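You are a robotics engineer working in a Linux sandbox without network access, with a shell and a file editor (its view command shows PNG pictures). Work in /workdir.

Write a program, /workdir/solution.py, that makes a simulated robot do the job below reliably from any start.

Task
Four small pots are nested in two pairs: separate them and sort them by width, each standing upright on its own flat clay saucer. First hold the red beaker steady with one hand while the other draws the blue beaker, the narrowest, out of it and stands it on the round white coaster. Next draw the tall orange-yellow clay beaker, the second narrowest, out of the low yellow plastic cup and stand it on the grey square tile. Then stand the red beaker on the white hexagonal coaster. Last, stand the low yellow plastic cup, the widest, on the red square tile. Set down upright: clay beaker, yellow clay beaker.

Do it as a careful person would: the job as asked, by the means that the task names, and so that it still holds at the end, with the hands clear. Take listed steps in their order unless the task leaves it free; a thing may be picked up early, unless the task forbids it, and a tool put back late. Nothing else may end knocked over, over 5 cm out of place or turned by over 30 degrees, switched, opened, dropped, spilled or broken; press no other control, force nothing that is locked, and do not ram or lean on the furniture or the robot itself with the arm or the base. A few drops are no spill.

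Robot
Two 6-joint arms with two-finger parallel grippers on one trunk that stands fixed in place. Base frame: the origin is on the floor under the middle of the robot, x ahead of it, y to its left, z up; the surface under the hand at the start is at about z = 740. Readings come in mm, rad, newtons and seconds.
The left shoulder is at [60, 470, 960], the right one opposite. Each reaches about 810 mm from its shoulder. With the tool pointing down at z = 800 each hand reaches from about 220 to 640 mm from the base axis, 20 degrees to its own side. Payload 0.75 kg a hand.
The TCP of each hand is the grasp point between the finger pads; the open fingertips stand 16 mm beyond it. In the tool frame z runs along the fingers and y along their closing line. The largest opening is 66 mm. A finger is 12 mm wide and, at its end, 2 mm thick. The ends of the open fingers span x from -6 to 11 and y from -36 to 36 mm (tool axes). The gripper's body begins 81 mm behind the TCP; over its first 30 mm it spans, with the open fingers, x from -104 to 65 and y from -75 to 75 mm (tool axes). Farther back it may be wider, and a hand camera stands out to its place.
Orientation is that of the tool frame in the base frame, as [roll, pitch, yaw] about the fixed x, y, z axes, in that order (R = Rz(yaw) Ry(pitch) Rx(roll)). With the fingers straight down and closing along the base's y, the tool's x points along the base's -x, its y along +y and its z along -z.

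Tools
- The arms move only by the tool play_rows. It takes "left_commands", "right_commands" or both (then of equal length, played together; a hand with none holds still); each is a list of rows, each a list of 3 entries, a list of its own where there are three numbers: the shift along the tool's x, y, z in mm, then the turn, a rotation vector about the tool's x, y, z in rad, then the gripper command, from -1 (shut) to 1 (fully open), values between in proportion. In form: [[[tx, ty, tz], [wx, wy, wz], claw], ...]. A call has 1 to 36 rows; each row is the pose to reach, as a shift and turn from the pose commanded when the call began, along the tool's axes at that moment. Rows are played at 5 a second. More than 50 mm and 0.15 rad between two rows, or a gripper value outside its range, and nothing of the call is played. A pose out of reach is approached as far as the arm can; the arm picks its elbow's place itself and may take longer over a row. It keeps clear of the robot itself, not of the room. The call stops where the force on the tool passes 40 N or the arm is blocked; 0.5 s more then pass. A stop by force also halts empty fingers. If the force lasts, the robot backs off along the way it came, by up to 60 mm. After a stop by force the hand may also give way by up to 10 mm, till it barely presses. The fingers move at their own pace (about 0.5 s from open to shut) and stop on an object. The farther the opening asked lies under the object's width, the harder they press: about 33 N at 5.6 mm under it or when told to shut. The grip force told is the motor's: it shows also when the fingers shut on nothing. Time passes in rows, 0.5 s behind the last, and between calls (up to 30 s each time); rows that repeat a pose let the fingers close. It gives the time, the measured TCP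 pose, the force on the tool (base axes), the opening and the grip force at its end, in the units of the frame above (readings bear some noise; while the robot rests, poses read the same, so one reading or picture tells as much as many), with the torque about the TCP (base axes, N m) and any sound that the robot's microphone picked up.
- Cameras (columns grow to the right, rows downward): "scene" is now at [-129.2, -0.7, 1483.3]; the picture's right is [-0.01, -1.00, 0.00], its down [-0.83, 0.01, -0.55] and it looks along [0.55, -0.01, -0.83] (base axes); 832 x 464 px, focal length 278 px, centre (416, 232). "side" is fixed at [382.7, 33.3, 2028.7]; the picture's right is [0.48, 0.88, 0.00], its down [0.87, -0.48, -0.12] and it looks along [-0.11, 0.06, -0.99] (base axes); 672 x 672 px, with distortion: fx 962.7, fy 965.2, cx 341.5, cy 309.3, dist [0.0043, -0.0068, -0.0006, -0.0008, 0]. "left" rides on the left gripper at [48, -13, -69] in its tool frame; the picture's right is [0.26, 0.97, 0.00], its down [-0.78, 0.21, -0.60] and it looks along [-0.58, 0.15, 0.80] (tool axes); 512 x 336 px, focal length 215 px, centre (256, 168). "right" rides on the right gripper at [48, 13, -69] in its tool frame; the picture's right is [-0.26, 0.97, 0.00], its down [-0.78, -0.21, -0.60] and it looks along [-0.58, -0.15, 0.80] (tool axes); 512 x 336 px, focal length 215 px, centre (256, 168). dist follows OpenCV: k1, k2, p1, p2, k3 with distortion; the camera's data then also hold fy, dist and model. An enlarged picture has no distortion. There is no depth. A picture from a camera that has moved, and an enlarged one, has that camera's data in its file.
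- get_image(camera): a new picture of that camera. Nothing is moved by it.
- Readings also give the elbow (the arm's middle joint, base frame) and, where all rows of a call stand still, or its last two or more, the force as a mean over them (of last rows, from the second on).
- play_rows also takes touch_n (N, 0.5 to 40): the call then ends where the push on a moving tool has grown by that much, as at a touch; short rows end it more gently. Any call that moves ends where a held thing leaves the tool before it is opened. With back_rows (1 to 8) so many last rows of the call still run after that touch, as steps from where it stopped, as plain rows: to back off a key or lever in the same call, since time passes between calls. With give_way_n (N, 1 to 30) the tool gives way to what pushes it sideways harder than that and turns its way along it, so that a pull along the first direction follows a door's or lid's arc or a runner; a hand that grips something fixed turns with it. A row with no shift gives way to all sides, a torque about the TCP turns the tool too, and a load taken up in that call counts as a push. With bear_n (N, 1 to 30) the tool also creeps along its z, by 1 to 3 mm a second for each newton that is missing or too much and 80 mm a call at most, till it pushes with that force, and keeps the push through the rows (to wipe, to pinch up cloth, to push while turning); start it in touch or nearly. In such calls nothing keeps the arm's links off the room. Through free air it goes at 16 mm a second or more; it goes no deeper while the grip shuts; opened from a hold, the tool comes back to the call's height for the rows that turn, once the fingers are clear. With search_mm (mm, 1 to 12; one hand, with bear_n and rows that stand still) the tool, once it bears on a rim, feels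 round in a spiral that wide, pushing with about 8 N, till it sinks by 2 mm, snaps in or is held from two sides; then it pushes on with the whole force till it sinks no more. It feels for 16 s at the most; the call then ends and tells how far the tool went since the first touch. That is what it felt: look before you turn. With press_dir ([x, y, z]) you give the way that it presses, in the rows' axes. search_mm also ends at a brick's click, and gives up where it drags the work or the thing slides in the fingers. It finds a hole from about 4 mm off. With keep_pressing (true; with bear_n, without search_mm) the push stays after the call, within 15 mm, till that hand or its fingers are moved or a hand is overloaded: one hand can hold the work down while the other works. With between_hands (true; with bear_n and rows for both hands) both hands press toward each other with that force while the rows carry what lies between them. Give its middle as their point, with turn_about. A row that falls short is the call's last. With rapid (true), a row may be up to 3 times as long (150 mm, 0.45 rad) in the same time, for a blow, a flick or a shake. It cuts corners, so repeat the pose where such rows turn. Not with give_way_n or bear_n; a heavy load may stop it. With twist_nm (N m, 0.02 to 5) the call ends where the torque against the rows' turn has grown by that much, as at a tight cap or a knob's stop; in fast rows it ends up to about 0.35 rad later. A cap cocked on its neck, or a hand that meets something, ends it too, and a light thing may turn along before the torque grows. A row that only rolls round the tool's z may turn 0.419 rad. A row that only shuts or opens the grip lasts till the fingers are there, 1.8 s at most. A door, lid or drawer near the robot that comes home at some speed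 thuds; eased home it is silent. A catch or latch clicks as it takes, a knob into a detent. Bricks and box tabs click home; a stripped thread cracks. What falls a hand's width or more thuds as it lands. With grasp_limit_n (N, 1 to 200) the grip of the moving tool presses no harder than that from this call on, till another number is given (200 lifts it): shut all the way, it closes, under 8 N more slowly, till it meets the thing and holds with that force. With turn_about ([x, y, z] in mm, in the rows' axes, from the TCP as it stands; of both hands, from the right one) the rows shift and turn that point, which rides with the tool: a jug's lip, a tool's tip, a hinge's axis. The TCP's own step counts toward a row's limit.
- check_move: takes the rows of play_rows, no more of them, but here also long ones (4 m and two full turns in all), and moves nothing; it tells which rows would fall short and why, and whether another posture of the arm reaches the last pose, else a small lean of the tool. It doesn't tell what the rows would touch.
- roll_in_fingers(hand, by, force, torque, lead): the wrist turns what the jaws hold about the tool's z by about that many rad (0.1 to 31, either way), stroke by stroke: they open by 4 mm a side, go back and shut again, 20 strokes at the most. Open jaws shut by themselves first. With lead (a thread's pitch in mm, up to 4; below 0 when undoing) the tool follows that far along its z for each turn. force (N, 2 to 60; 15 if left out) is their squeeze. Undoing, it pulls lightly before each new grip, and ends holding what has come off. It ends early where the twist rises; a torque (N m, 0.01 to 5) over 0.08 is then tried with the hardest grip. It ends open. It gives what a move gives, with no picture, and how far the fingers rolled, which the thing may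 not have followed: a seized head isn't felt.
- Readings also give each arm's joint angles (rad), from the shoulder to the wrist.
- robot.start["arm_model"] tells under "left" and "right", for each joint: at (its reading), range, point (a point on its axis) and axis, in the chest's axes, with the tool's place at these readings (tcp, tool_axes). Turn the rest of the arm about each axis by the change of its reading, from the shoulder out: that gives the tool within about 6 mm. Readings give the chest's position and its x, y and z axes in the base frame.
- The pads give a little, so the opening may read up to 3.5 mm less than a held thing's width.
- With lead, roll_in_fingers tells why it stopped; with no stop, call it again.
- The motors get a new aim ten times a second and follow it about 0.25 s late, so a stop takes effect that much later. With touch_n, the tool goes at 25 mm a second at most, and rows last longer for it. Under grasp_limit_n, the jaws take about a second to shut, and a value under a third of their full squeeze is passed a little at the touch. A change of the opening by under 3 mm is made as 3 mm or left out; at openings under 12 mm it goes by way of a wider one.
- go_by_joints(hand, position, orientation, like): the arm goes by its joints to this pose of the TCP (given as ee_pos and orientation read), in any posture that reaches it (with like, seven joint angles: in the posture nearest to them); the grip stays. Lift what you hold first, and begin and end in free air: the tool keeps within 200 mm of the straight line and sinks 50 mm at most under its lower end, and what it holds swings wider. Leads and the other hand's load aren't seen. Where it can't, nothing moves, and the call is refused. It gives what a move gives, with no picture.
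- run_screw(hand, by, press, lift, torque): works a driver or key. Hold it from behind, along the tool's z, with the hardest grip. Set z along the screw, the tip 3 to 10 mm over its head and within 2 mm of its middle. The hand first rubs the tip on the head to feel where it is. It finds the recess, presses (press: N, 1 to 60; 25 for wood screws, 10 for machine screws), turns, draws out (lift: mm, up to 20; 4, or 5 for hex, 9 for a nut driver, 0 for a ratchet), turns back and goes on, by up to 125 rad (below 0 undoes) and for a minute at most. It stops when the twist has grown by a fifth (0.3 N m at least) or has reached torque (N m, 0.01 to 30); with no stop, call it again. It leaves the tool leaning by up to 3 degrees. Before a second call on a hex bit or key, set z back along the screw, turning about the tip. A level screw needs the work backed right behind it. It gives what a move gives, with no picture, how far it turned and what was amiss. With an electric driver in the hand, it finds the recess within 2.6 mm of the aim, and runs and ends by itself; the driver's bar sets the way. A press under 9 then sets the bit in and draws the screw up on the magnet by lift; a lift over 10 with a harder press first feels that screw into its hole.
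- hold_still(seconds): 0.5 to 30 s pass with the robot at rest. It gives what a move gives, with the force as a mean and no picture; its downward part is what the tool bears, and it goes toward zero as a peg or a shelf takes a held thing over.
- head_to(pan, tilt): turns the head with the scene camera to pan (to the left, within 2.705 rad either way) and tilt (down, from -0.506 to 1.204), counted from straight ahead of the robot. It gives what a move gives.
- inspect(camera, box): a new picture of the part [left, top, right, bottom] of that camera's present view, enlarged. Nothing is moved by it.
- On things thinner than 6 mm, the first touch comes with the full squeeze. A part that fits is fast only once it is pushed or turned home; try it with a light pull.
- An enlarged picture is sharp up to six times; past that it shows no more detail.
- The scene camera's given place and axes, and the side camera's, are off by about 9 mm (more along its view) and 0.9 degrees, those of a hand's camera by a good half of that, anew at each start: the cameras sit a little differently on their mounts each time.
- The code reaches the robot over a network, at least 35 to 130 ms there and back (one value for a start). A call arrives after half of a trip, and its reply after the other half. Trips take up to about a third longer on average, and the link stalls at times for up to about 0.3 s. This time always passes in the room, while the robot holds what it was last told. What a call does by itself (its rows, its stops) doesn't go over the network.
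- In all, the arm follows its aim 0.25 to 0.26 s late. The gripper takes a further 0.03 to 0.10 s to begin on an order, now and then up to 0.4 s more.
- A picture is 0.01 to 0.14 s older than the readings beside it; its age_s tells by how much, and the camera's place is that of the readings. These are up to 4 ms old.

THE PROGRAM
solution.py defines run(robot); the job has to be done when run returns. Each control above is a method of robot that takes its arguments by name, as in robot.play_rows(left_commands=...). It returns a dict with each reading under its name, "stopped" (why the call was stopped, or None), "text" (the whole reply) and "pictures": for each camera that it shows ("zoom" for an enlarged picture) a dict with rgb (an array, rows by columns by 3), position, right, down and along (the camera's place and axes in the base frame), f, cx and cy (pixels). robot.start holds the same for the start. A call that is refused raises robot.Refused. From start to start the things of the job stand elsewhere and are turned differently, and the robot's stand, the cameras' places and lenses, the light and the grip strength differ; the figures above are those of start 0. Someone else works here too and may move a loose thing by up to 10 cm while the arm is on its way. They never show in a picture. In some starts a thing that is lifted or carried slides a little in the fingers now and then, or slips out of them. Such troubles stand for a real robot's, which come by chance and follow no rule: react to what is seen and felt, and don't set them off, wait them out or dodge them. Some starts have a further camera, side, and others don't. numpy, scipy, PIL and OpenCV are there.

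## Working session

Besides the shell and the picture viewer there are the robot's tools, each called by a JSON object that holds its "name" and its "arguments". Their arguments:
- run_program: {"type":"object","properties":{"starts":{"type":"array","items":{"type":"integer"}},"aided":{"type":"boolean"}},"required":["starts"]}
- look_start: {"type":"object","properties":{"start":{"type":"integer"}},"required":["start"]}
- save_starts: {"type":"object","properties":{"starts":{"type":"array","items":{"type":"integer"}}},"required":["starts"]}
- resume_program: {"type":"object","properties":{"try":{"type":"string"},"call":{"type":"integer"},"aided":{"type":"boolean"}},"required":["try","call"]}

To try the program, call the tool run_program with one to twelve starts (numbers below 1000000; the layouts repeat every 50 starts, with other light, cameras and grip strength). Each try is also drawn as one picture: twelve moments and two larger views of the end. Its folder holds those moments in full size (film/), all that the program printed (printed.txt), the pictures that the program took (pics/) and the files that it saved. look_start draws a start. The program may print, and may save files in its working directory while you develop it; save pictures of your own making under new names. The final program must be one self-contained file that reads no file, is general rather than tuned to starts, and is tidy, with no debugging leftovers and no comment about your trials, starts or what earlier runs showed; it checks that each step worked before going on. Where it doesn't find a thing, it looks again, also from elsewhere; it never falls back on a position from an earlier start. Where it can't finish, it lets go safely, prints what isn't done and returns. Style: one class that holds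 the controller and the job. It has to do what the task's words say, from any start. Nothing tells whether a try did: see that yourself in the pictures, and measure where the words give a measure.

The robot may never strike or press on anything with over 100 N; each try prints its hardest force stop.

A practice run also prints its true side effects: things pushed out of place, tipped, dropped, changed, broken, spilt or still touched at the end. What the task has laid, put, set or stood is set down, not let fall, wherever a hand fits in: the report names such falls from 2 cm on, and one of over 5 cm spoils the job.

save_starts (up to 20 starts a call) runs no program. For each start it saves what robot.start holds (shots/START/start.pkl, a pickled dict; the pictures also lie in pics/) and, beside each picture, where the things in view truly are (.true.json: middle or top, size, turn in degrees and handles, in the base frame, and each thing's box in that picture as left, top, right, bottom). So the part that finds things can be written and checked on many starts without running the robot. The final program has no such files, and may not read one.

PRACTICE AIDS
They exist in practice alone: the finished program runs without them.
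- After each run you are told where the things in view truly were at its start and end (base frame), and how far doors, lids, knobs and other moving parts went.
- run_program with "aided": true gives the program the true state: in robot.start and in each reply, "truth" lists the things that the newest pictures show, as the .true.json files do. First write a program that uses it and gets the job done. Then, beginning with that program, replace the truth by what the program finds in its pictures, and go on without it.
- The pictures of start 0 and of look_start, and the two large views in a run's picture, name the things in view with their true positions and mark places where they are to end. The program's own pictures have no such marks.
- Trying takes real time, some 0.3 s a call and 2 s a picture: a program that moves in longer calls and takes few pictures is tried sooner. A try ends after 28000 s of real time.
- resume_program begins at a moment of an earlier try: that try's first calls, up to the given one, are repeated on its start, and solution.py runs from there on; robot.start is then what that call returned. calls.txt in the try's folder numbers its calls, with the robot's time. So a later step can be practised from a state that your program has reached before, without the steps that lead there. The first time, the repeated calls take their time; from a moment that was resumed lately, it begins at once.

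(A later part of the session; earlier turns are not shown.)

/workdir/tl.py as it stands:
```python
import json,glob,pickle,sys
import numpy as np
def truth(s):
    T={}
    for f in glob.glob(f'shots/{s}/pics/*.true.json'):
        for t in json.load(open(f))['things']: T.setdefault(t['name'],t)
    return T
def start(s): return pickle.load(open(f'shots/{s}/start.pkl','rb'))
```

```bash
cd /workdir; cat > mont.py <<'E'
import cv2, numpy as np
def montage(ims, cols, w=None):
    if w: ims=[cv2.resize(i,(w,int(i.shape[0]*w/i.shape[1])),interpolation=cv2.INTER_AREA if w<i.shape[1] else cv2.INTER_CUBIC) for i in ims]
    H=max(i.shape[0] for i in ims); W=max(i.shape[1] for i in ims)
    rows=(len(ims)+cols-1)//cols
    o=np.zeros((rows*H,cols*W,3),np.uint8)
    for k,i in enumerate(ims):
        r,c=divmod(k,cols); o[r*H:r*H+i.shape[0],c*W:c*W+i.shape[1]]=i
    return o
def save(name,rgb): cv2.imwrite(name,rgb[...,::-1])
E
mkdir -p v; python3 -c "
from tl import *; from mont import *
save('v/m1.png',montage([start(s)['pictures']['scene']['rgb'] for s in range(1,9)],2))
save('v/m2.png',montage([start(s)['pictures'][c]['rgb'] for s in range(1,7) for c in ('left','right')],3))
for s in range(20,40):
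    T=truth(s); S=start(s)
    print(s,list(S['pictures']),[T[n]['centre'][:2] if n in T else None for n in ('red clay beaker','yellow slip cup','round clay coaster','damp clay tile','hexagonal clay coaster','red clay ornament')])
"
```

```text
20 ['scene', 'right', 'left', 'side'] [[319.0, 140.0], [320.0, -60.0], [471.0, 233.0], [369.0, -152.0], [414.0, 69.0], [409.0, -21.0]]
21 ['scene', 'right', 'left', 'side'] [[269.0, 140.0], [270.0, -60.0], [336.0, 325.0], [395.0, -104.0], [398.0, 202.0], [416.0, -8.0]]
22 ['scene', 'right', 'left', 'side'] [[269.0, 190.0], [270.0, -10.0], [384.0, 282.0], [352.0, -130.0], [374.0, 128.0], [384.0, 23.0]]
23 ['scene', 'right', 'left', 'side'] [[319.0, 140.0], [320.0, -60.0], [399.0, 239.0], [374.0, -247.0], [466.0, 72.0], [490.0, -111.0]]
24 ['scene', 'right', 'left', 'side'] [[319.0, 90.0], [320.0, -110.0], [313.0, 193.0], [448.0, -276.0], [443.0, -50.0], [321.0, -16.0]]
25 ['scene', 'right', 'left', 'side'] [[319.0, 90.0], [320.0, -110.0], [381.0, 243.0], [288.0, -200.0], [450.0, 43.0], [313.0, -5.0]]
26 ['scene', 'right', 'left', 'side'] [[319.0, 140.0], [320.0, -60.0], [455.0, 330.0], [418.0, -207.0], [406.0, 164.0], [464.0, -49.0]]
27 ['scene', 'right', 'left', 'side'] [[319.0, 140.0], [320.0, -60.0], [285.0, 253.0], [290.0, -161.0], [434.0, 159.0], [396.0, -12.0]]
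28 ['scene', 'right', 'left', 'side'] [[319.0, 140.0], [320.0, -60.0], [332.0, 265.0], [472.0, -107.0], [418.0, 155.0], [465.0, -13.0]]
29 ['scene', 'right', 'left', 'side'] [[269.0, 140.0], [270.0, -60.0], [447.0, 316.0], [344.0, -246.0], [380.0, 155.0], [400.0, 38.0]]
30 ['scene', 'right', 'left', 'side'] [[269.0, 140.0], [270.0, -60.0], [283.0, 226.0], [285.0, -202.0], [410.0, 133.0], [369.0, -24.0]]
31 ['scene', 'right', 'left', 'side'] [[319.0, 140.0], [320.0, -60.0], [389.0, 303.0], [325.0, -159.0], [466.0, 112.0], [287.0, 49.0]]
32 ['scene', 'right', 'left', 'side'] [[319.0, 190.0], [320.0, -10.0], [487.0, 332.0], [374.0, -206.0], [455.0, 172.0], [277.0, 66.0]]
33 ['scene', 'right', 'left', 'side'] [[319.0, 140.0], [320.0, -60.0], [485.0, 242.0], [449.0, -263.0], [448.0, 82.0], [379.0, -148.0]]
34 ['scene', 'right', 'left', 'side'] [[369.0, 140.0], [370.0, -60.0], [377.0, 268.0], [443.0, -242.0], [489.0, 192.0], [500.0, -2.0]]
35 ['scene', 'right', 'left', 'side'] [[319.0, 140.0], [320.0, -60.0], [468.0, 302.0], [355.0, -215.0], [442.0, 99.0], [447.0, -44.0]]
36 ['scene', 'right', 'left', 'side'] [[319.0, 90.0], [320.0, -110.0], [337.0, 232.0], [310.0, -218.0], [435.0, -20.0], [303.0, -19.0]]
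37 ['scene', 'right', 'left', 'side'] [[269.0, 140.0], [270.0, -60.0], [420.0, 237.0], [329.0, -220.0], [359.0, 82.0], [399.0, -18.0]]
38 ['scene', 'right', 'left', 'side'] [[369.0, 140.0], [370.0, -60.0], [438.0, 261.0], [330.0, -166.0], [498.0, 151.0], [510.0, 27.0]]
39 ['scene', 'right', 'left', 'side'] [[369.0, 90.0], [370.0, -110.0], [369.0, 190.0], [390.0, -255.0], [504.0, 17.0], [489.0, -131.0]]
```

View /workdir/v/m1.png

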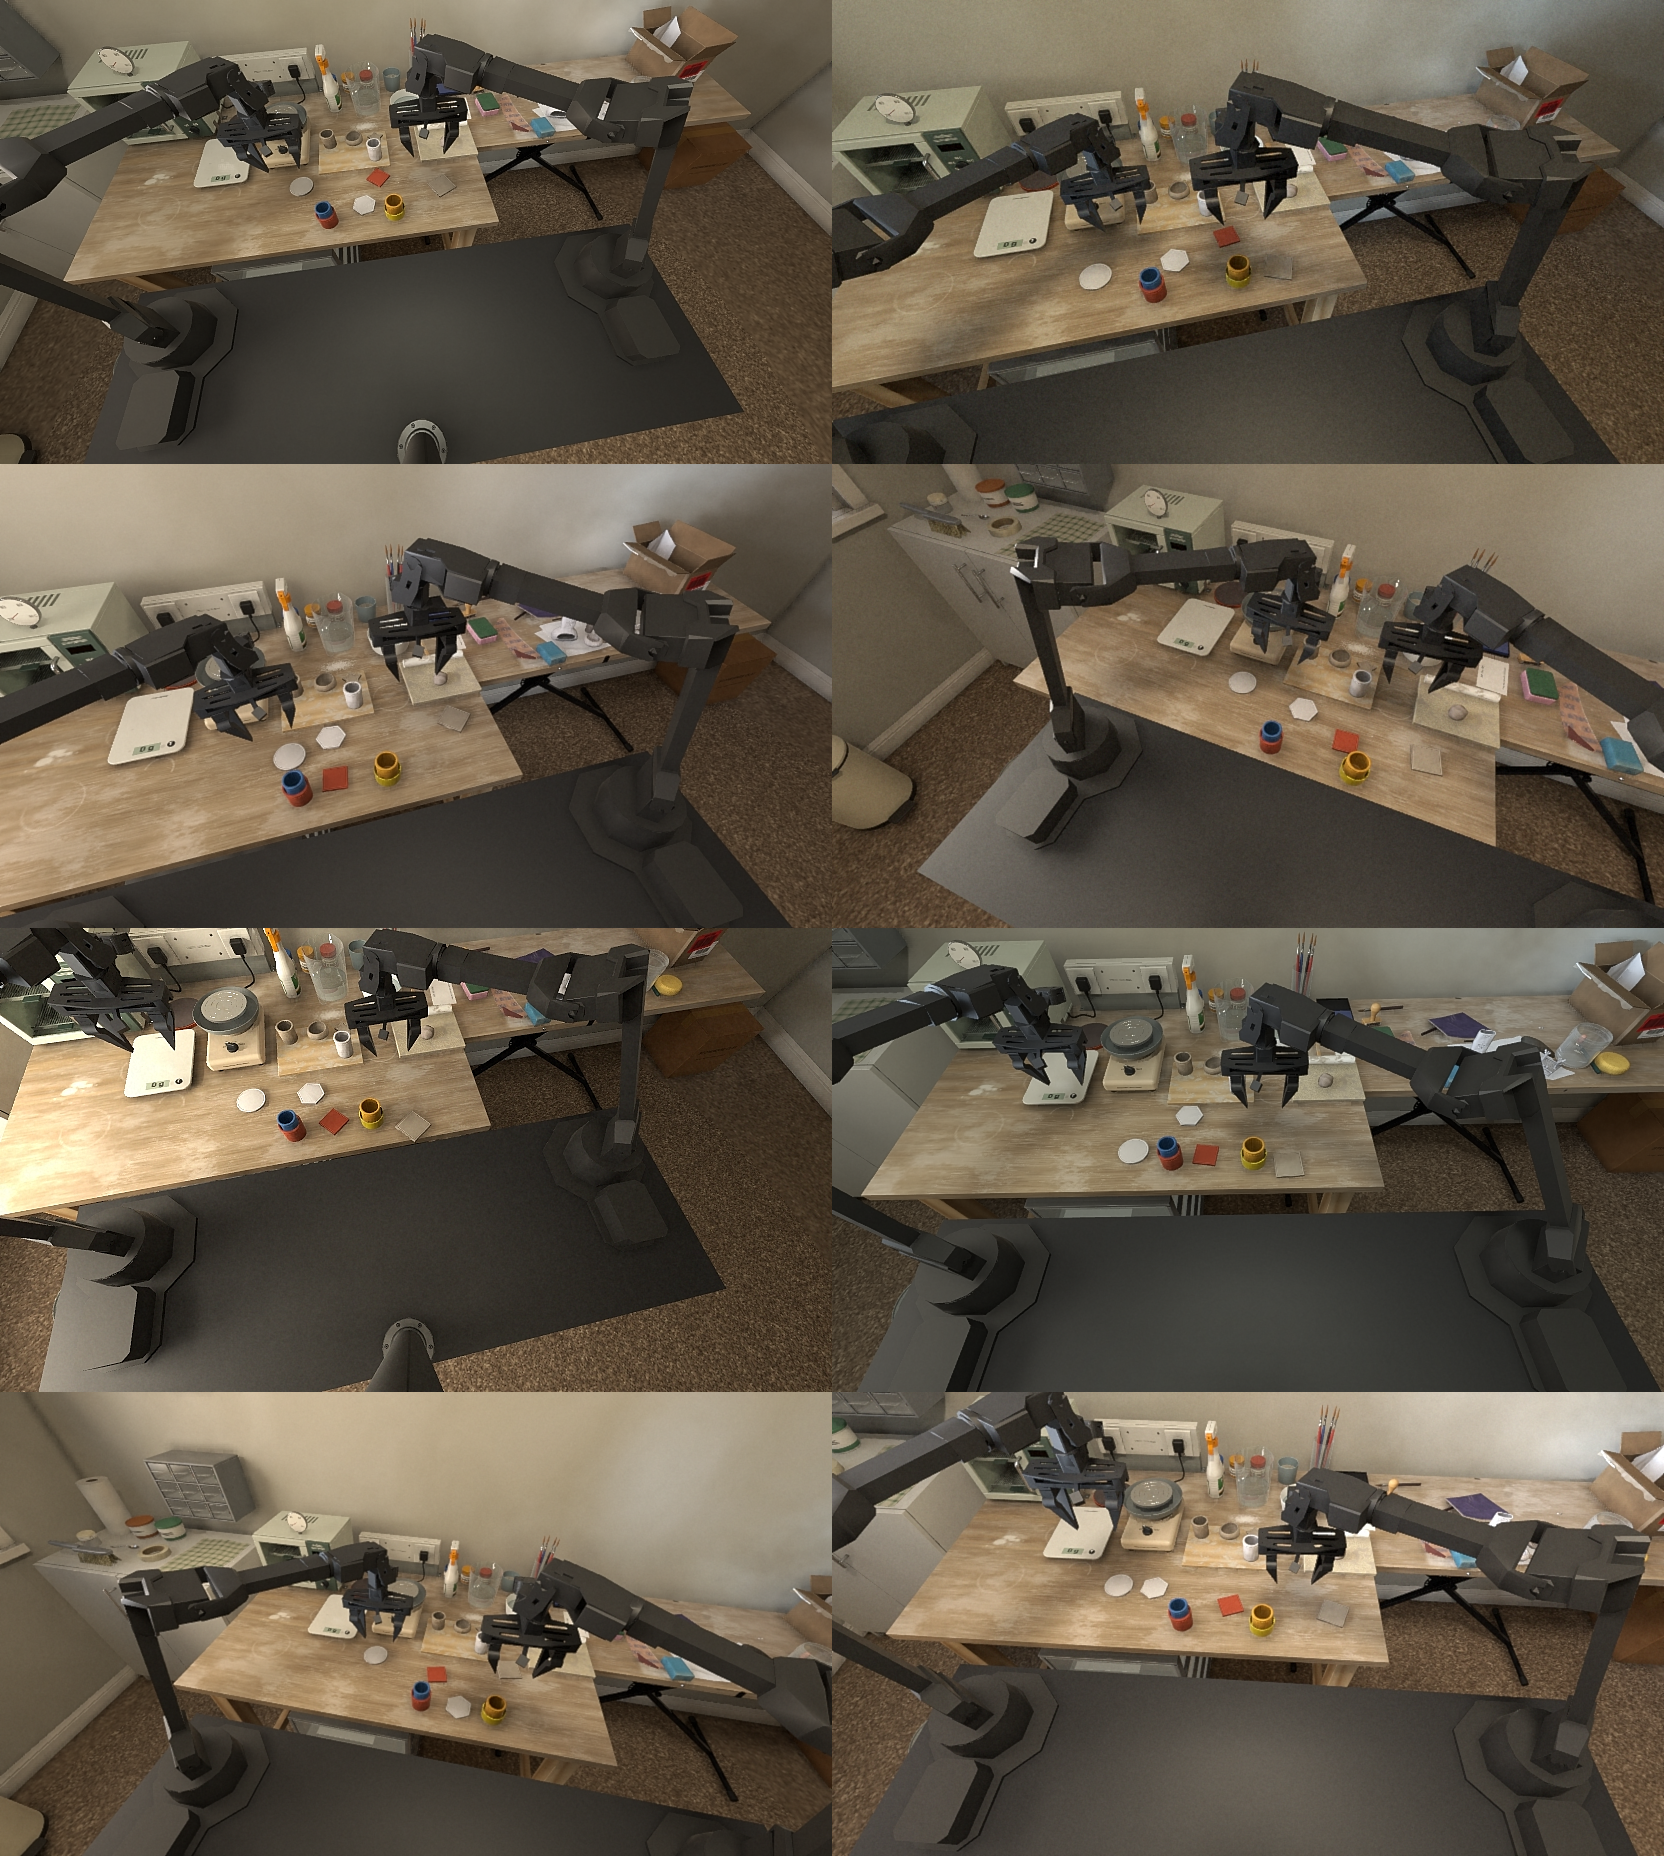

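View /workdir/v/m2.png

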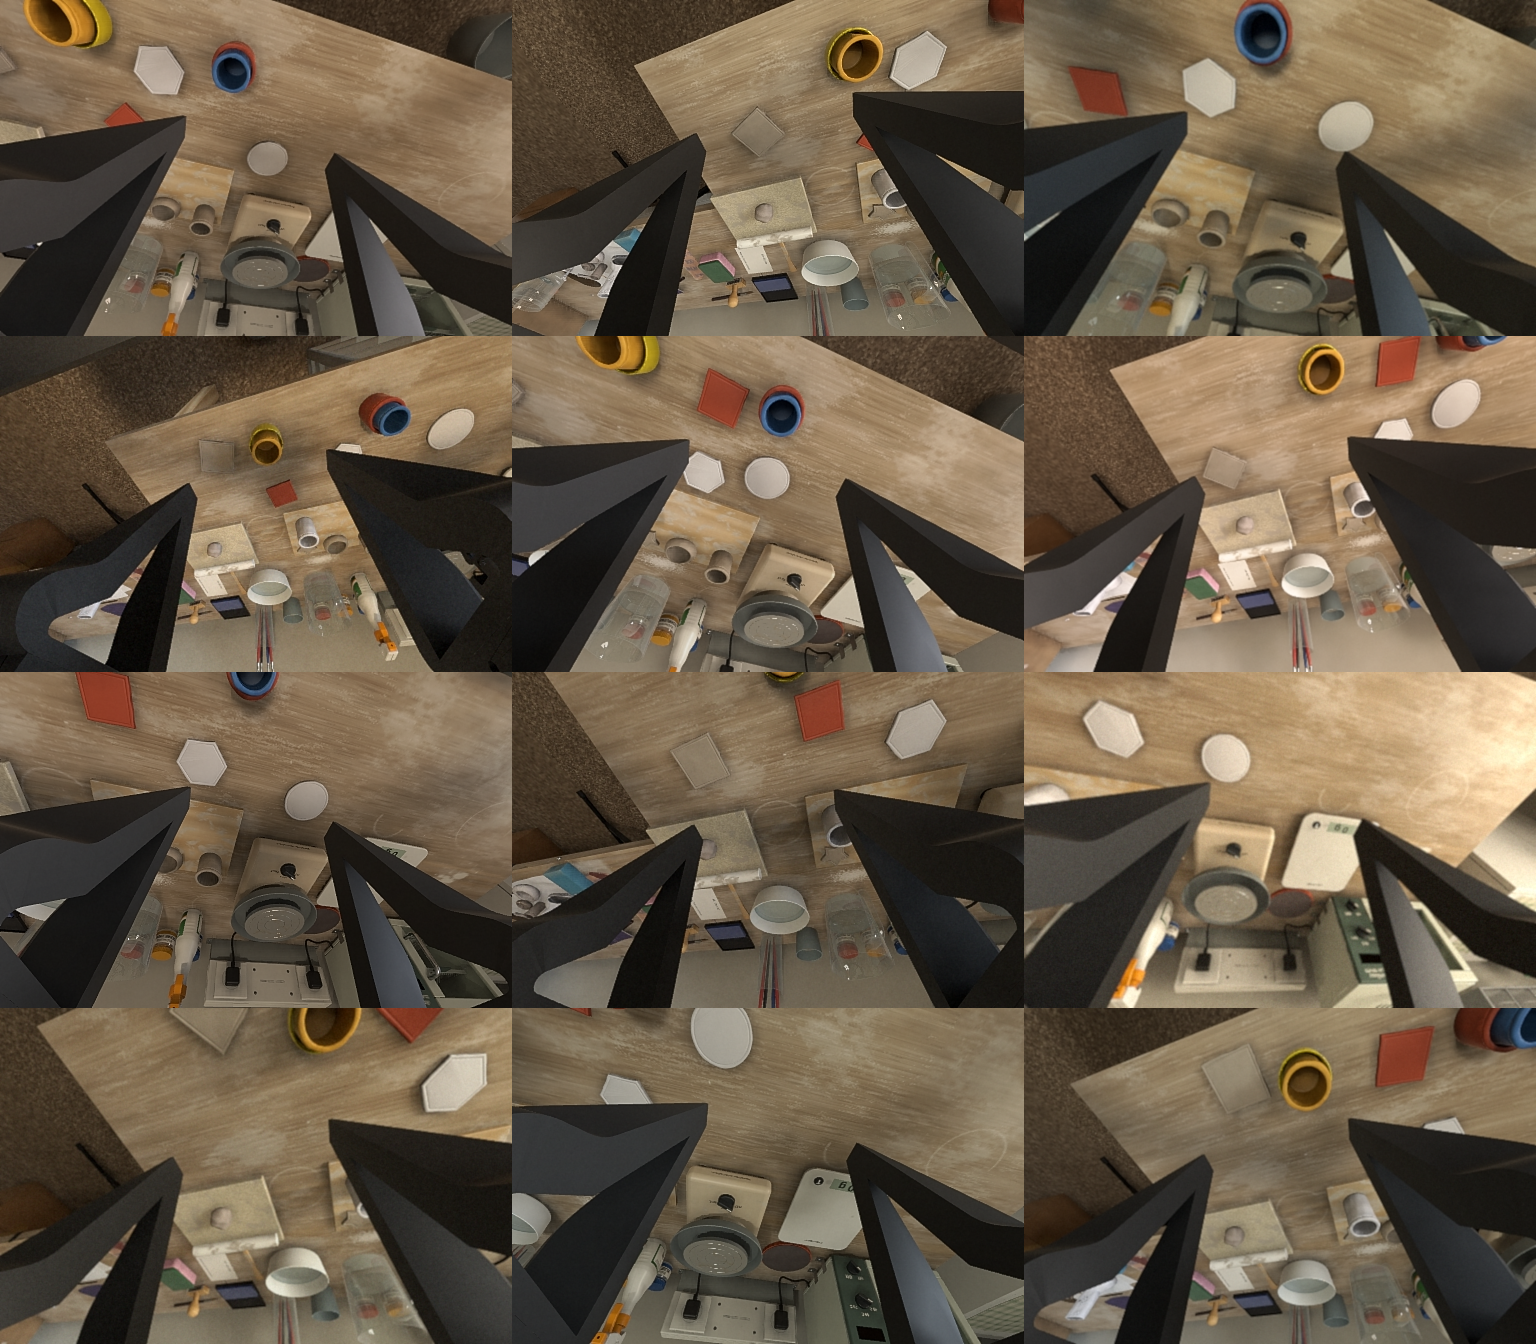

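```bash
cd /workdir; cat > solution.py <<'E'
import numpy as np, pickle
from scipy.spatial.transform import Rotation as Rot
LOG=[]
def proj(p,X):
    d=np.array(X,float)-p['position']; z=d@p['along']
    return np.array([p['cx']+p['f']*(d@p['right'])/z,p['cy']+p['f']*(d@p['down'])/z])
def run(robot):
    last=[robot.start]
    def rec(tag,r):
        LOG.append((tag,r)); 
        if 'left_ee_pos' in r: last[0]=r
        return r
    def pose(h): return np.array(last[0][h+'_ee_pos']),Rot.from_euler('xyz',last[0][h+'_orientation'])
    def move(h,P,R,g=1):
        p,r=pose(h); d=r.inv().apply(np.array(P)-p); w=(r.inv()*R).as_rotvec()
        n=int(max(np.linalg.norm(d)/30,np.linalg.norm(w)/0.12))+1
        rows=[[list(d*k/n),list(w*k/n),g] for k in range(1,n+1)]
        o=rec('move',robot.play_rows(**{h+'_commands':rows}))
        p,r=pose(h); print(h,'err',np.round(p-P,1),np.round(np.degrees((r*R.inv()).as_rotvec()),2),o['stopped'],o['clock'],list(o.get('pictures',{})))
        return o
    T={t['name']:t for t in robot.start['truth']} if isinstance(robot.start['truth'],list) else robot.start['truth']
    print(T)
    o=rec('head',robot.head_to(pan=0.1,tilt=1.0)); print(o['text'],list(o))
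    o=rec('scene',robot.get_image(camera='scene')); print(o['text'],list(o))
    sc=o['pictures']['scene']
    for X in ([320,190,780],[320,-10,780],[446,125,745],[343,-140,745],[378,378,745]):
        u=proj(sc,X)
        o=rec('zoom',robot.inspect(camera='scene',box=[int(u[0]-50),int(u[1]-35),int(u[0]+50),int(u[1]+35)])); 
    print(o['text'],{k:(v.shape if k=='rgb' else v) for k,v in o['pictures']['zoom'].items()})
    D=Rot.from_euler('xyz',[np.pi,0,np.pi])
    o=move('right',[330,-250,980],D); print(o['text'])
    o=move('left',[320,190,900],D)
    o=move('left',[320,190,900],D)
    o=rec('left',robot.get_image(camera='left'))
    o=rec('zoom',robot.inspect(camera='left',box=[0,0,512,336]))
    print(o['text'],{k:(v.shape if k=='rgb' else v) for k,v in o['pictures']['zoom'].items()})
    for R in (D,Rot.from_euler('z',np.pi/2)*D,Rot.from_euler('x',-0.8)*Rot.from_euler('z',np.pi/2)*D):
        move('left',[350,100,950],R); move('left',[350,100,950],R)
        u=proj(sc,[350,100,1020])
        rec('zoom',robot.inspect(camera='scene',box=[int(u[0]-100),int(u[1]-70),int(u[0]+100),int(u[1]+70)]))
        rec('side',robot.get_image(camera='side'))
    pickle.dump(LOG,open('log.pkl','wb'))
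E
```

```text
(no output)
```

{"name": "run_program", "arguments": {"starts": [0], "aided": true}}

```text
start 0: the program ran to its end; ended at 17 s after 24 calls; force stops 0; side effects: none; picture: runs/003_start0/film.png
truly, at the start (base frame, mm): red clay beaker middle [319.0, 190.0, 767.0], turned -90.0 degrees; blue clay beaker middle [320.0, 189.0, 781.0], turned -90.0 degrees; round clay coaster middle [378.0, 378.0, 743.0], turned -129.0 degrees; yellow clay beaker middle [320.0, -10.0, 775.0], turned -90.0 degrees; damp clay tile middle [343.0, -140.0, 743.0], turned 91.0 degrees; hexagonal clay coaster middle [446.0, 125.0, 743.0], turned 87.0 degrees; yellow slip cup middle [320.0, -10.0, 756.0], turned -90.0 degrees; red clay ornament middle [331.0, 92.0, 743.0], turned 123.0 degrees; wheel speed dial middle [595.0, 330.0, 794.0], turned to 0.0 degrees (shut 0.0, open 120.0); kitchen scale tare button middle [534.0, 485.0, 759.0], slid to -0.0 (shut 0.0, open 2.0); wheel head middle [700.0, 330.0, 838.0], turned to 0.0 degrees (shut 0.0, open 180.0); mini pottery wheel middle [670.0, 330.0, 787.0], turned -90.0 degrees; damp clay cup middle [640.0, 185.0, 774.0], turned -90.0 degrees; kitchen scale middle [620.0, 540.0, 749.0], turned -90.0 degrees; dry clay vase middle [555.0, 30.0, 780.0], turned -90.0 degrees; ware board middle [595.0, 105.0, 744.0], turned -90.0 degrees
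truly, at the end (base frame, mm): red clay beaker middle [319.0, 190.0, 767.0], turned -90.0 degrees; blue clay beaker middle [320.0, 189.0, 781.0], turned -90.0 degrees; round clay coaster middle [378.0, 378.0, 743.0], turned -129.0 degrees; yellow clay beaker middle [320.0, -10.0, 775.0], turned -90.0 degrees; damp clay tile middle [343.0, -140.0, 743.0], turned 91.0 degrees; hexagonal clay coaster middle [446.0, 125.0, 743.0], turned 87.0 degrees; yellow slip cup middle [320.0, -10.0, 756.0], turned -90.0 degrees; red clay ornament middle [331.0, 92.0, 743.0], turned 123.0 degrees; dry clay vase middle [555.0, 30.0, 780.0], turned -90.0 degrees; lump of soft clay middle [570.0, -216.0, 766.0]; ware board middle [595.0, 105.0, 744.0], turned -90.0 degrees; canvas board middle [595.0, -220.0, 746.0], turned -90.0 degrees; damp clay bowl middle [642.0, 100.0, 762.0], turned -90.0 degrees; damp clay cup middle [640.0, 185.0, 774.0], turned -90.0 degrees; unpainted clay star middle [648.0, 24.0, 752.0], turned -90.0 degrees; wheel speed dial middle [595.0, 330.0, 794.0], turned to 0.0 degrees (shut 0.0, open 120.0)
truly, parts that move: wheel speed dial turns from 0 (shut) to 120 (open) degrees: 0 at the start, 0 to 0 on the way, 0 at the end; kitchen scale tare button slides from 0 (shut) to 2 (open) mm: -0 at the start, -0 to -0 on the way, -0 at the end; wheel head turns from 0 (shut) to 180 (open) degrees: 0 at the start, 0 to 0 on the way, 0 at the end
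147.1, -309.0, 1205.1]
chest position: [-0.1, -0.1, 960.1]
chest axes: [[1.0, 0.0, 0.0], [0.0, 1.0, 0.0], [0.0, 0.0, 1.0]]
head pan, tilt: [0.099, 1.0] ['stopped', 'text', 'clock', 'left_ee_pos', 'left_orientation', 'left_ft_force', 'left_ft_torque', 'left_width', 'left_gripper_force', 'left_joint angles', 'left_elbow', 'right_ee_pos', 'right_orientation', 'right_ft_force', 'right_ft_torque', 'right_width', 'right_gripper_force', 'right_joint angles', 'right_elbow', 'chest position', 'chest axes', 'head pan, tilt', 'truth', 'pictures']
taken ['stopped', 'text', 'taken', 'truth', 'pictures']
6.63 times; it has an f, cx and cy of its own {'position': array([-130.8,    7.6, 1482. ]), 'right': array([ 0.0996, -0.995 ,  0.    ]), 'down': array([-0.8377, -0.0839, -0.5396]), 'along': array([ 0.5369,  0.0537, -0.8419]), 'f': 1839.6, 'cx': 1059.0, 'cy': 357.9, 'age_s': 0.024, 'rgb': (464, 832, 3)}
right err [ 3.7  0.  -2.3] [-0.09  0.63 -0.09] None 4.2 []
clock: 4.2
left_ee_pos: [404.7, 341.6, 997.0]
left_orientation: [3.136, -0.009, 3.14]
left_ft_force: [1.8, -0.9, 2.8]
left_ft_torque: [0.13, 0.16, 0.02]
left_width: 66.0
left_gripper_force: 0.0
left_joint angles: [0.356, 0.054, 0.0, 1.716, 0.0, 1.382, 0.354]
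left_elbow: [131.0, 442.9, 1256.0]
right_ee_pos: [333.7, -250.0, 977.7]
right_orientation: [-3.14, -0.011, 3.14]
right_ft_force: [13.6, 10.1, 2.4]
right_ft_torque: [-0.26, 0.15, 0.0]
right_width: 66.0
right_gripper_force: 0.1
right_joint angles: [0.674, 0.016, 0.0, 1.831, 0.005, 1.304, 0.674]
right_elbow: [110.1, -430.0, 1259.1]
right joints allow a turn about the tool's z of: [2.269, -3.665]
chest position: [-0.1, -0.1, 960.1]
chest axes: [[1.0, 0.0, 0.0], [0.0, 1.0, 0.0], [0.0, 0.0, 1.0]]
head pan, tilt: [0.099, 1.0]
left err [1.7 2.5 1.5] [ 0.09 -0.4  -0.21] None 6.2 []
left err [ 0.2 -0.8  0.3] [-0.21 -0.4   0.03] None 7.0 []
1.00 times; it has an f, cx and cy of its own {'position': array([271.7, 176.3, 970.5]), 'right': array([-0.2582,  0.966 , -0.005 ]), 'down': array([0.7704, 0.2091, 0.6022]), 'along': array([ 0.5828,  0.1516, -0.7983]), 'f': 215.2, 'cx': 256.0, 'cy': 168.0, 'age_s': 0.036, 'rgb': (336, 512, 3)}
left err [-1.1  1.2 -4.7] [0.21 0.34 0.09] None 8.6 []
left err [-0.4 -0.8  1. ] [0.32 0.34 0.09] None 9.5 []
left err [ 1.2 -2.4  0.9] [-0.   -0.03 -0.58] None 13.1 []
left err [ 0.7 -0.5 -3.2] [ 0.29 -0.09  0.33] None 13.9 []
left err [-1.  -0.5 -5.5] [ 0.51  0.63 -0.42] None 16.1 []
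left err [-0.6  0.  -0.3] [-0.17  0.34 -0.02] None 17.0 []
```

```bash
cd /workdir; ls runs/003_start0 runs/003_start0/*/; cat runs/003_start0/calls.txt | cut -c1-200| head -30; head -c 1500 runs/003_start0/printed.txt; python3 -c "
import pickle; from mont import *
L=pickle.load(open('runs/003_start0/log.pkl','rb'))
Z=[r['pictures']['zoom']['rgb'] for t,r in L if t=='zoom']
save('v/m1.png',montage(Z[:6],2))
S=[r['pictures']['side']['rgb'] for t,r in L if t=='side']
save('v/m2.png',montage(Z[6:]+S,3,600))
"
```

```text
runs/003_start0:
calls.txt
film
film.png
log.pkl
pics
printed.txt
solution.py

runs/003_start0/film/:
00_0s.png
01_0s.png
02_1s.png
03_1s.png
04_1s.png
05_7s.png
06_7s.png
07_13s.png
08_13s.png
09_13s.png
10_17s.png
11_17s.png

runs/003_start0/pics/:
000_left.json
000_left.png
000_right.json
000_right.png
000_scene.json
000_scene.png
000_side.json
000_side.png
002_scene.json
002_scene.png
003_zoom.json
003_zoom.png
004_zoom.json
004_zoom.png
005_zoom.json
005_zoom.png
006_zoom.json
006_zoom.png
007_zoom.json
007_zoom.png
012_left.json
012_left.png
013_zoom.json
013_zoom.png
016_zoom.json
016_zoom.png
017_side.json
017_side.png
021_zoom.json
021_zoom.png
022_side.json
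022_side.png
025_zoom.json
025_zoom.png
026_side.json
026_side.png
1 1.2 s head_to
2 1.4 s get_image
3 1.5 s inspect
4 1.6 s inspect
5 1.7 s inspect
6 1.9 s inspect
7 2.0 s inspect
8 4.2 s play_rows
9 6.2 s play_rows
10 7.0 s play_rows
11 7.1 s get_image
12 7.2 s inspect
13 8.6 s play_rows
14 9.5 s play_rows
15 9.6 s inspect
16 9.7 s get_image
17 13.1 s play_rows
18 13.9 s play_rows
19 14.0 s inspect
20 14.1 s get_image
21 16.1 s play_rows
22 17.0 s play_rows
23 17.0 s inspect
24 17.2 s get_image
{'red clay beaker': {'name': 'red clay beaker', 'centre': [319.0, 190.0, 767.0], 'size': [56.0, 58.0, 53.0], 'yaw': -90.0, 'tilt': 0, 'foot_top_z': [740.0, 793.0]}, 'blue clay beaker': {'name': 'blue clay beaker', 'centre': [320.0, 189.0, 781.0], 'size': [45.0, 45.0, 71.0], 'yaw': -90.0, 'tilt': 0, 'foot_top_z': [746.0, 817.0]}, 'round clay coaster': {'name': 'round clay coaster', 'centre': [378.0, 378.0, 743.0], 'size': [76.0, 77.0, 7.0], 'yaw': -129.0, 'tilt': 0, 'foot_top_z': [740.0, 747.0]}, 'yellow clay beaker': {'name': 'yellow clay beaker', 'centre': [320.0, -10.0, 775.0], 'size': [51.0, 51.0, 62.0], 'yaw': -90.0, 'tilt': 0, 'foot_top_z': [744.0, 806.0]}, 'damp clay tile': {'name': 'damp clay tile', 'centre': [343.0, -140.0, 743.0], 'size': [69.0, 69.0, 7.0], 'yaw': 91.0, 'tilt': 0, 'foot_top_z': [740.0, 747.0]}, 'hexagonal clay coaster': {'name': 'hexagonal clay coaster', 'centre': [446.0, 125.0, 743.0], 'size': [76.0, 67.0, 7.0], 'yaw': 87.0, 'tilt': 0, 'foot_top_z': [740.0, 747.0]}, 'yellow slip cup': {'name': 'yellow slip cup', 'centre': [320.0, -10.0, 756.0], 'size': [62.0, 60.0, 33.0], 'yaw': -90.0, 'tilt': 0, 'foot_top_z': [740.0, 772.0]}, 'red clay ornament': {'name': 'red clay ornament', 'centre': [331.0, 92.0, 743.0], 'size': [59.0, 58.0, 7.0], 'yaw': 123.0, 'tilt':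 0, 'foot_top_z': [740.0, 747.0]}, 'wheel speed dial': {'name': 'wheel speed dial', 'centre': [595.0, 330.0, 794.0], 'handles': [[595.0, 330.0, 799.0]], 'moves': 'turns', 'axis': [0.0, 0.0, -1.0], 
```

View /workdir/v/m1.png

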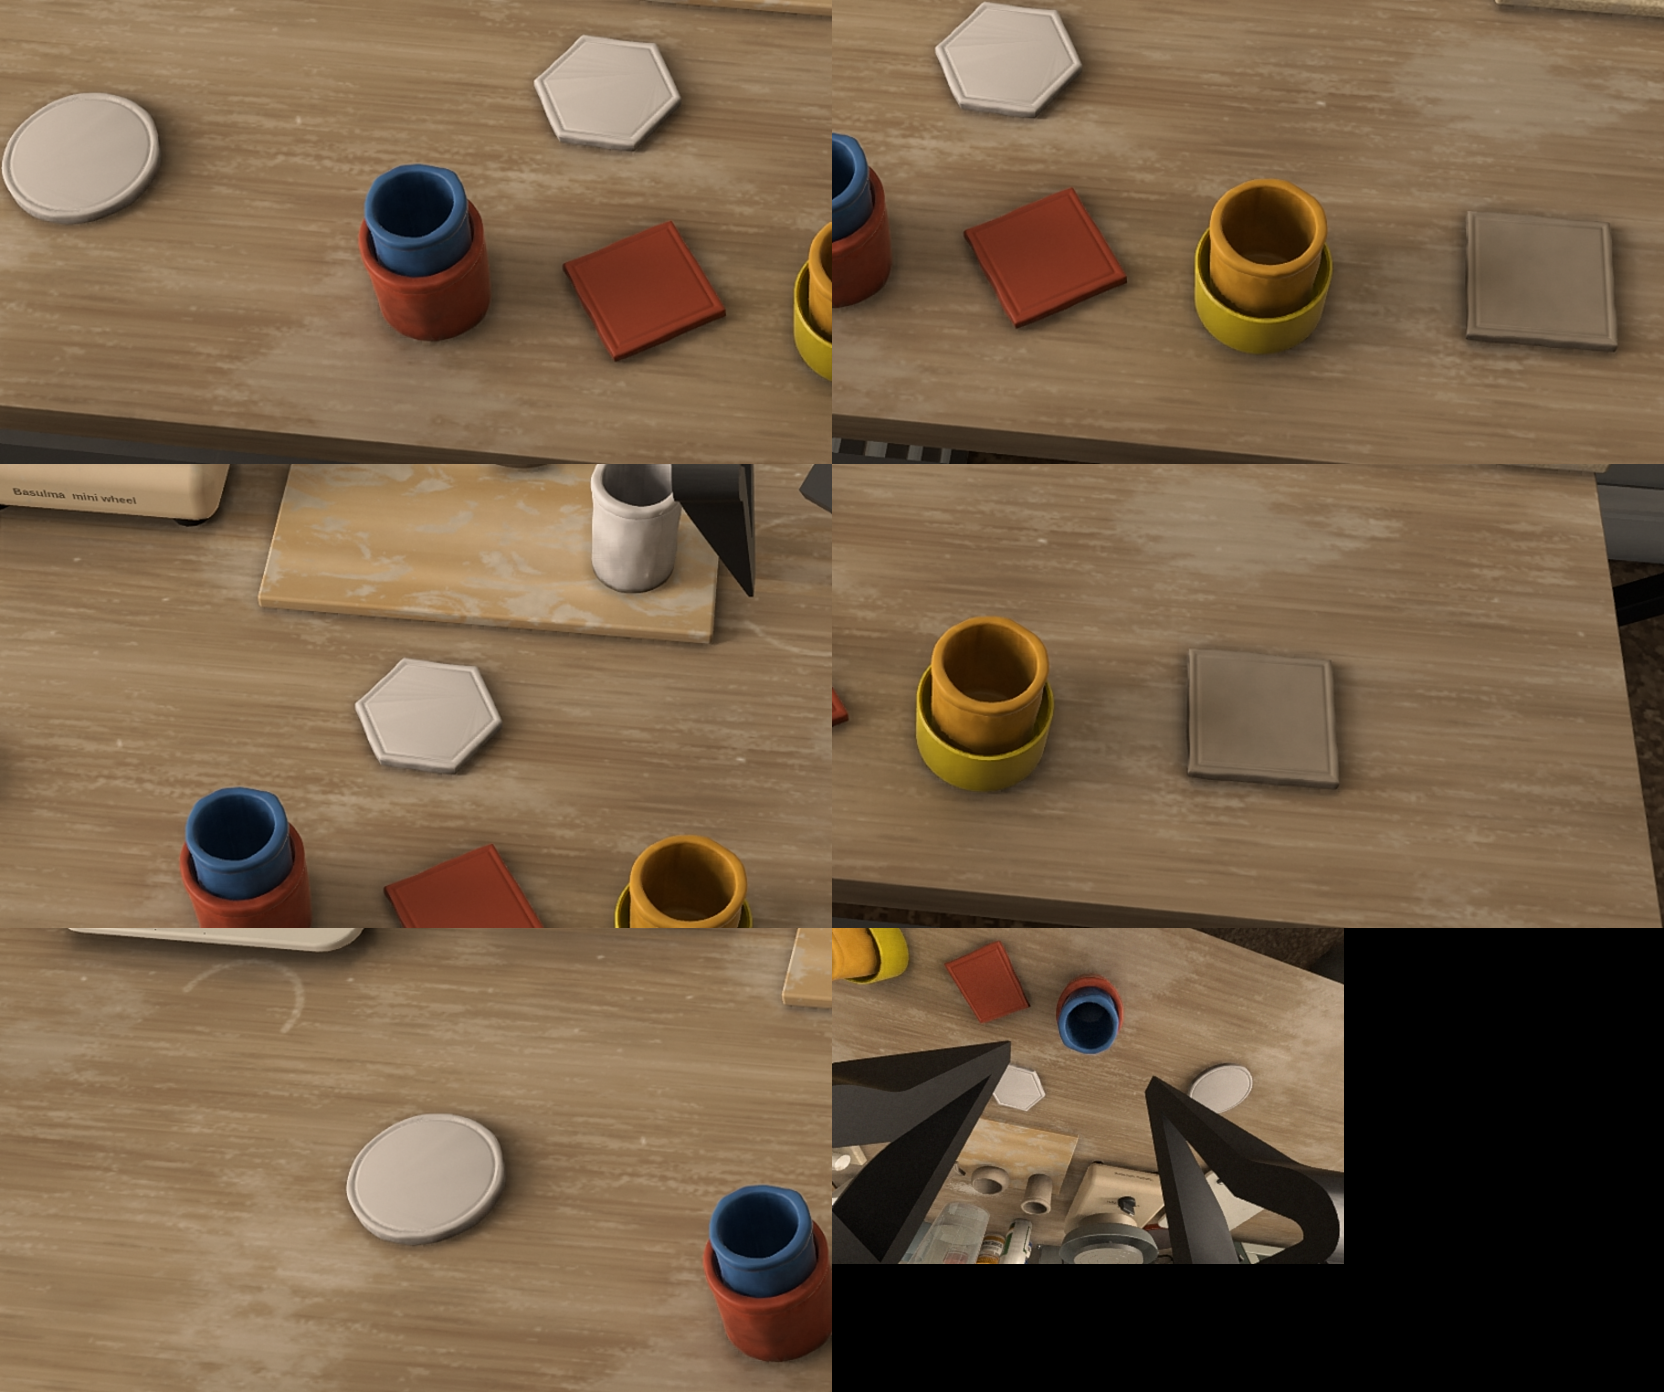

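View /workdir/v/m2.png

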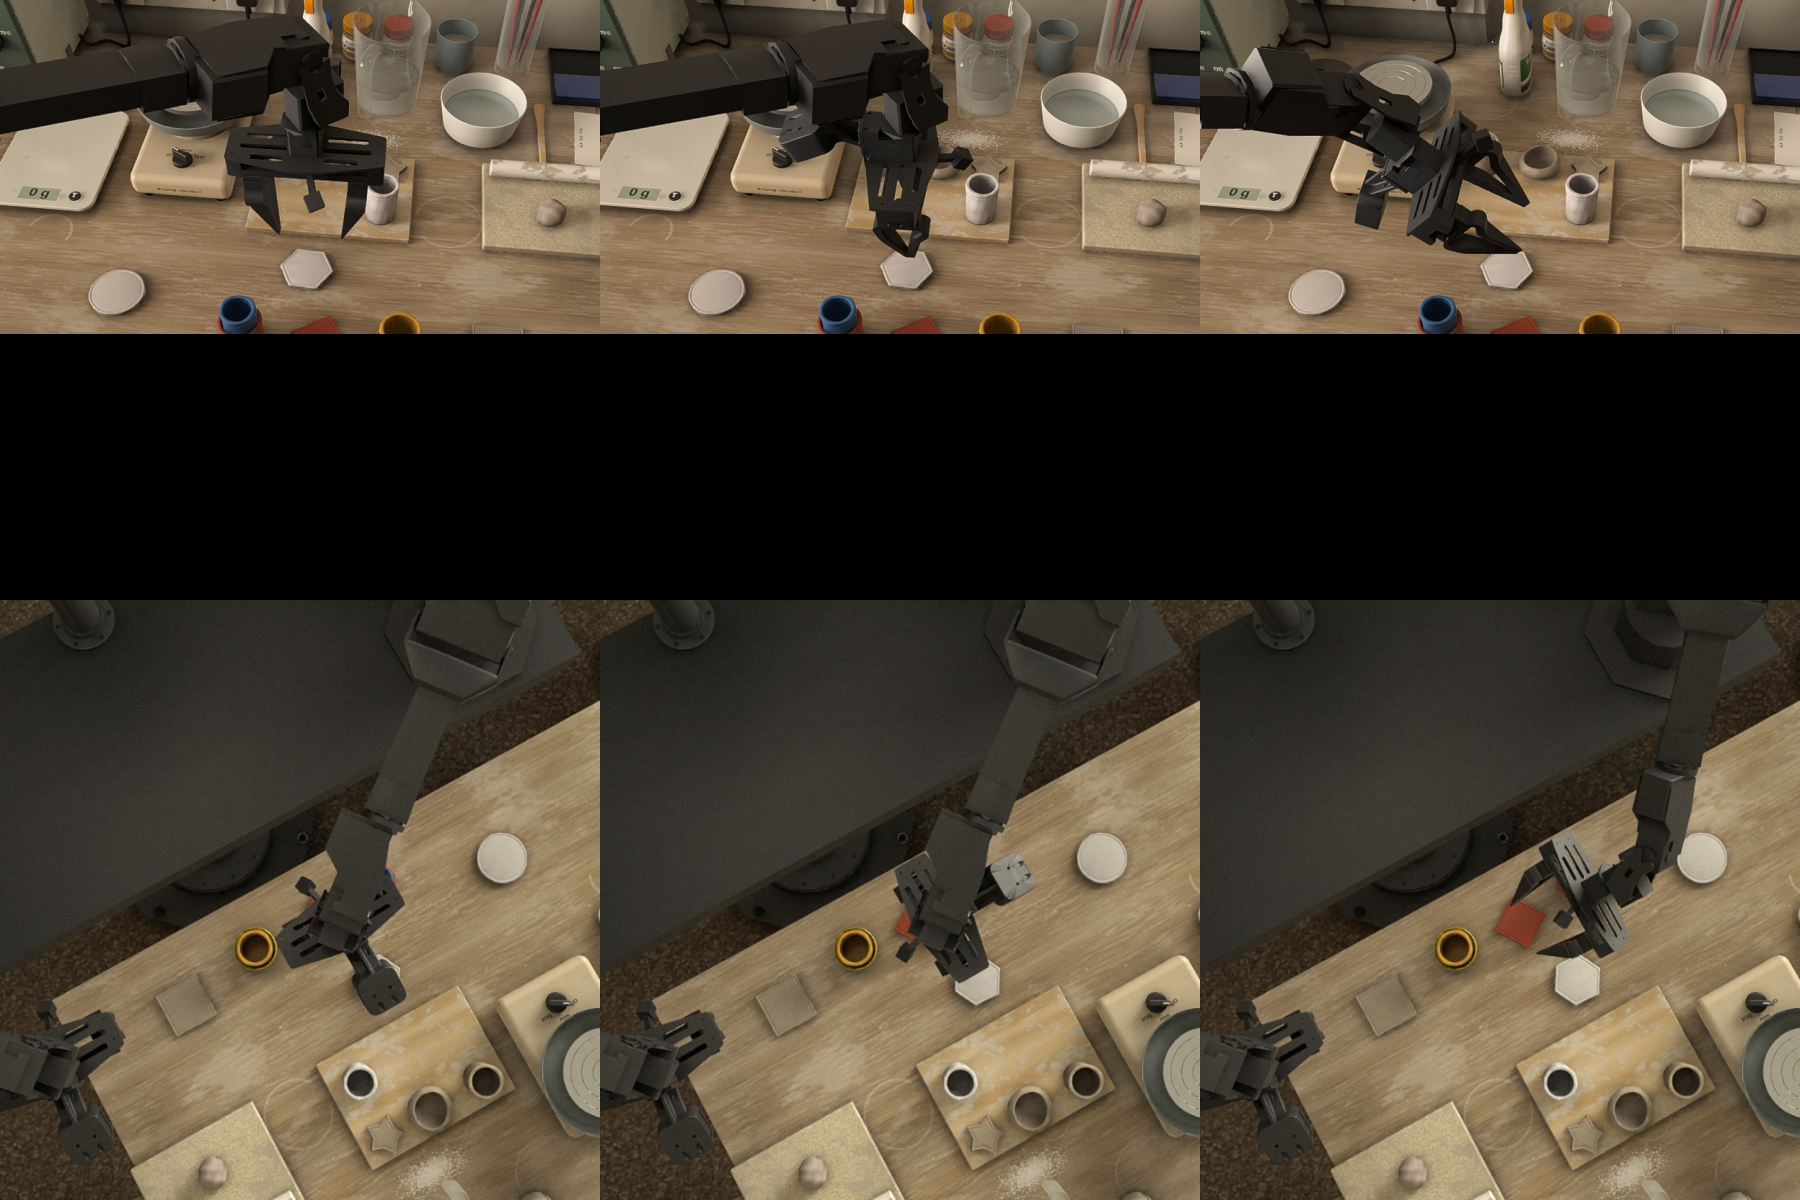

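```bash
cd /workdir; cat > solution.py <<'E'
import numpy as np, pickle
from scipy.spatial.transform import Rotation as Rot
def proj(p,X):
    d=np.array(X,float)-p['position']; z=d@p['along']
    return np.array([p['cx']+p['f']*(d@p['right'])/z,p['cy']+p['f']*(d@p['down'])/z])
D=Rot.from_euler('xyz',[np.pi,0,np.pi])
def ori(az,tilt,roll=0): return Rot.from_euler('z',az,degrees=True)*Rot.from_euler('y',-tilt,degrees=True)*Rot.from_euler('x',roll,degrees=True)*D
def run(robot):
    LOG=[('start',robot.start,robot.start)]
    last=[robot.start]
    def rec(tag,r):
        if 'left_ee_pos' in r: last[0]=r
        LOG.append((tag,r,{k:v for k,v in last[0].items() if k not in('pictures','truth')})); 
        return r
    def pose(h): return np.array(last[0][h+'_ee_pos']),Rot.from_euler('xyz',last[0][h+'_orientation'])
    def move(h,P,R,g=1):
        p,r=pose(h); d=r.inv().apply(np.array(P)-p); w=(r.inv()*R).as_rotvec()
        n=int(max(np.linalg.norm(d)/35,np.linalg.norm(w)/0.13))+1
        rows=[[list(d*k/n),list(w*k/n),g] for k in range(1,n+1)]
        o=rec('move',robot.play_rows(**{h+'_commands':rows}))
        p,r=pose(h); print(h,'err',np.round(p-P,1),np.round(np.degrees((r*R.inv()).as_rotvec()),2),o['stopped'],o['clock'],o[h+'_joint angles'])
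        return o
    move('left',[280,450,1020],D); move('right',[280,-450,1020],D)
    o=rec('head',robot.head_to(pan=0.08,tilt=0.95))
    o=rec('scene',robot.get_image(camera='scene'))
    sc=o['pictures']['scene']
    for x in (340,540):
      for y in (-270,50,370):
        u=proj(sc,[x,y,740]); w=sc['f']*0.25; 
        rec('map',robot.inspect(camera='scene',box=[int(u[0]-w),int(u[1]-w*464/832),int(u[0]+w),int(u[1]+w*464/832)])); 
    for h,s in (('left',1),('right',-1)):
        Y=lambda y: 50+s*y
        for P,az,t in [([330,Y(250),920],0,0),([330,Y(100),920],0,0),([330,Y(100),870],0,0),([330,Y(100),920],0,0),([330,Y(-30),900],0,0),([330,Y(100),920],0,0),([450,Y(100),900],0,0),([450,Y(250),900],0,0),([300,Y(250),900],0,0),
                       ([330,Y(100),900],-45,0),([330,Y(100),900],-90,0),([330,Y(100),900],-90,20),([330,Y(100),900],-90,40),([330,Y(100),900],-90,55),([330,Y(-50),900],-90,55),([330,Y(100),900],-50,30),([330,Y(100),900],0,30),([330,Y(100),900],0,-25),([330,Y(100),920],0,0),([330,Y(100),900],45,0),([330,Y(100),900],70,-30),([330,Y(100),920],0,0)]:
            move(h,P,ori(s*az,t))
            rec(h,robot.get_image(camera=h))
        for g in (0.5,0,-0.5,-1):
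            move(h,P,D,g); rec(h+'_f',robot.get_image(camera=h))
        move(h,[280,450*s,1020],D)
    pickle.dump(LOG,open('log.pkl','wb'))
E
```

```text
(no output)
```

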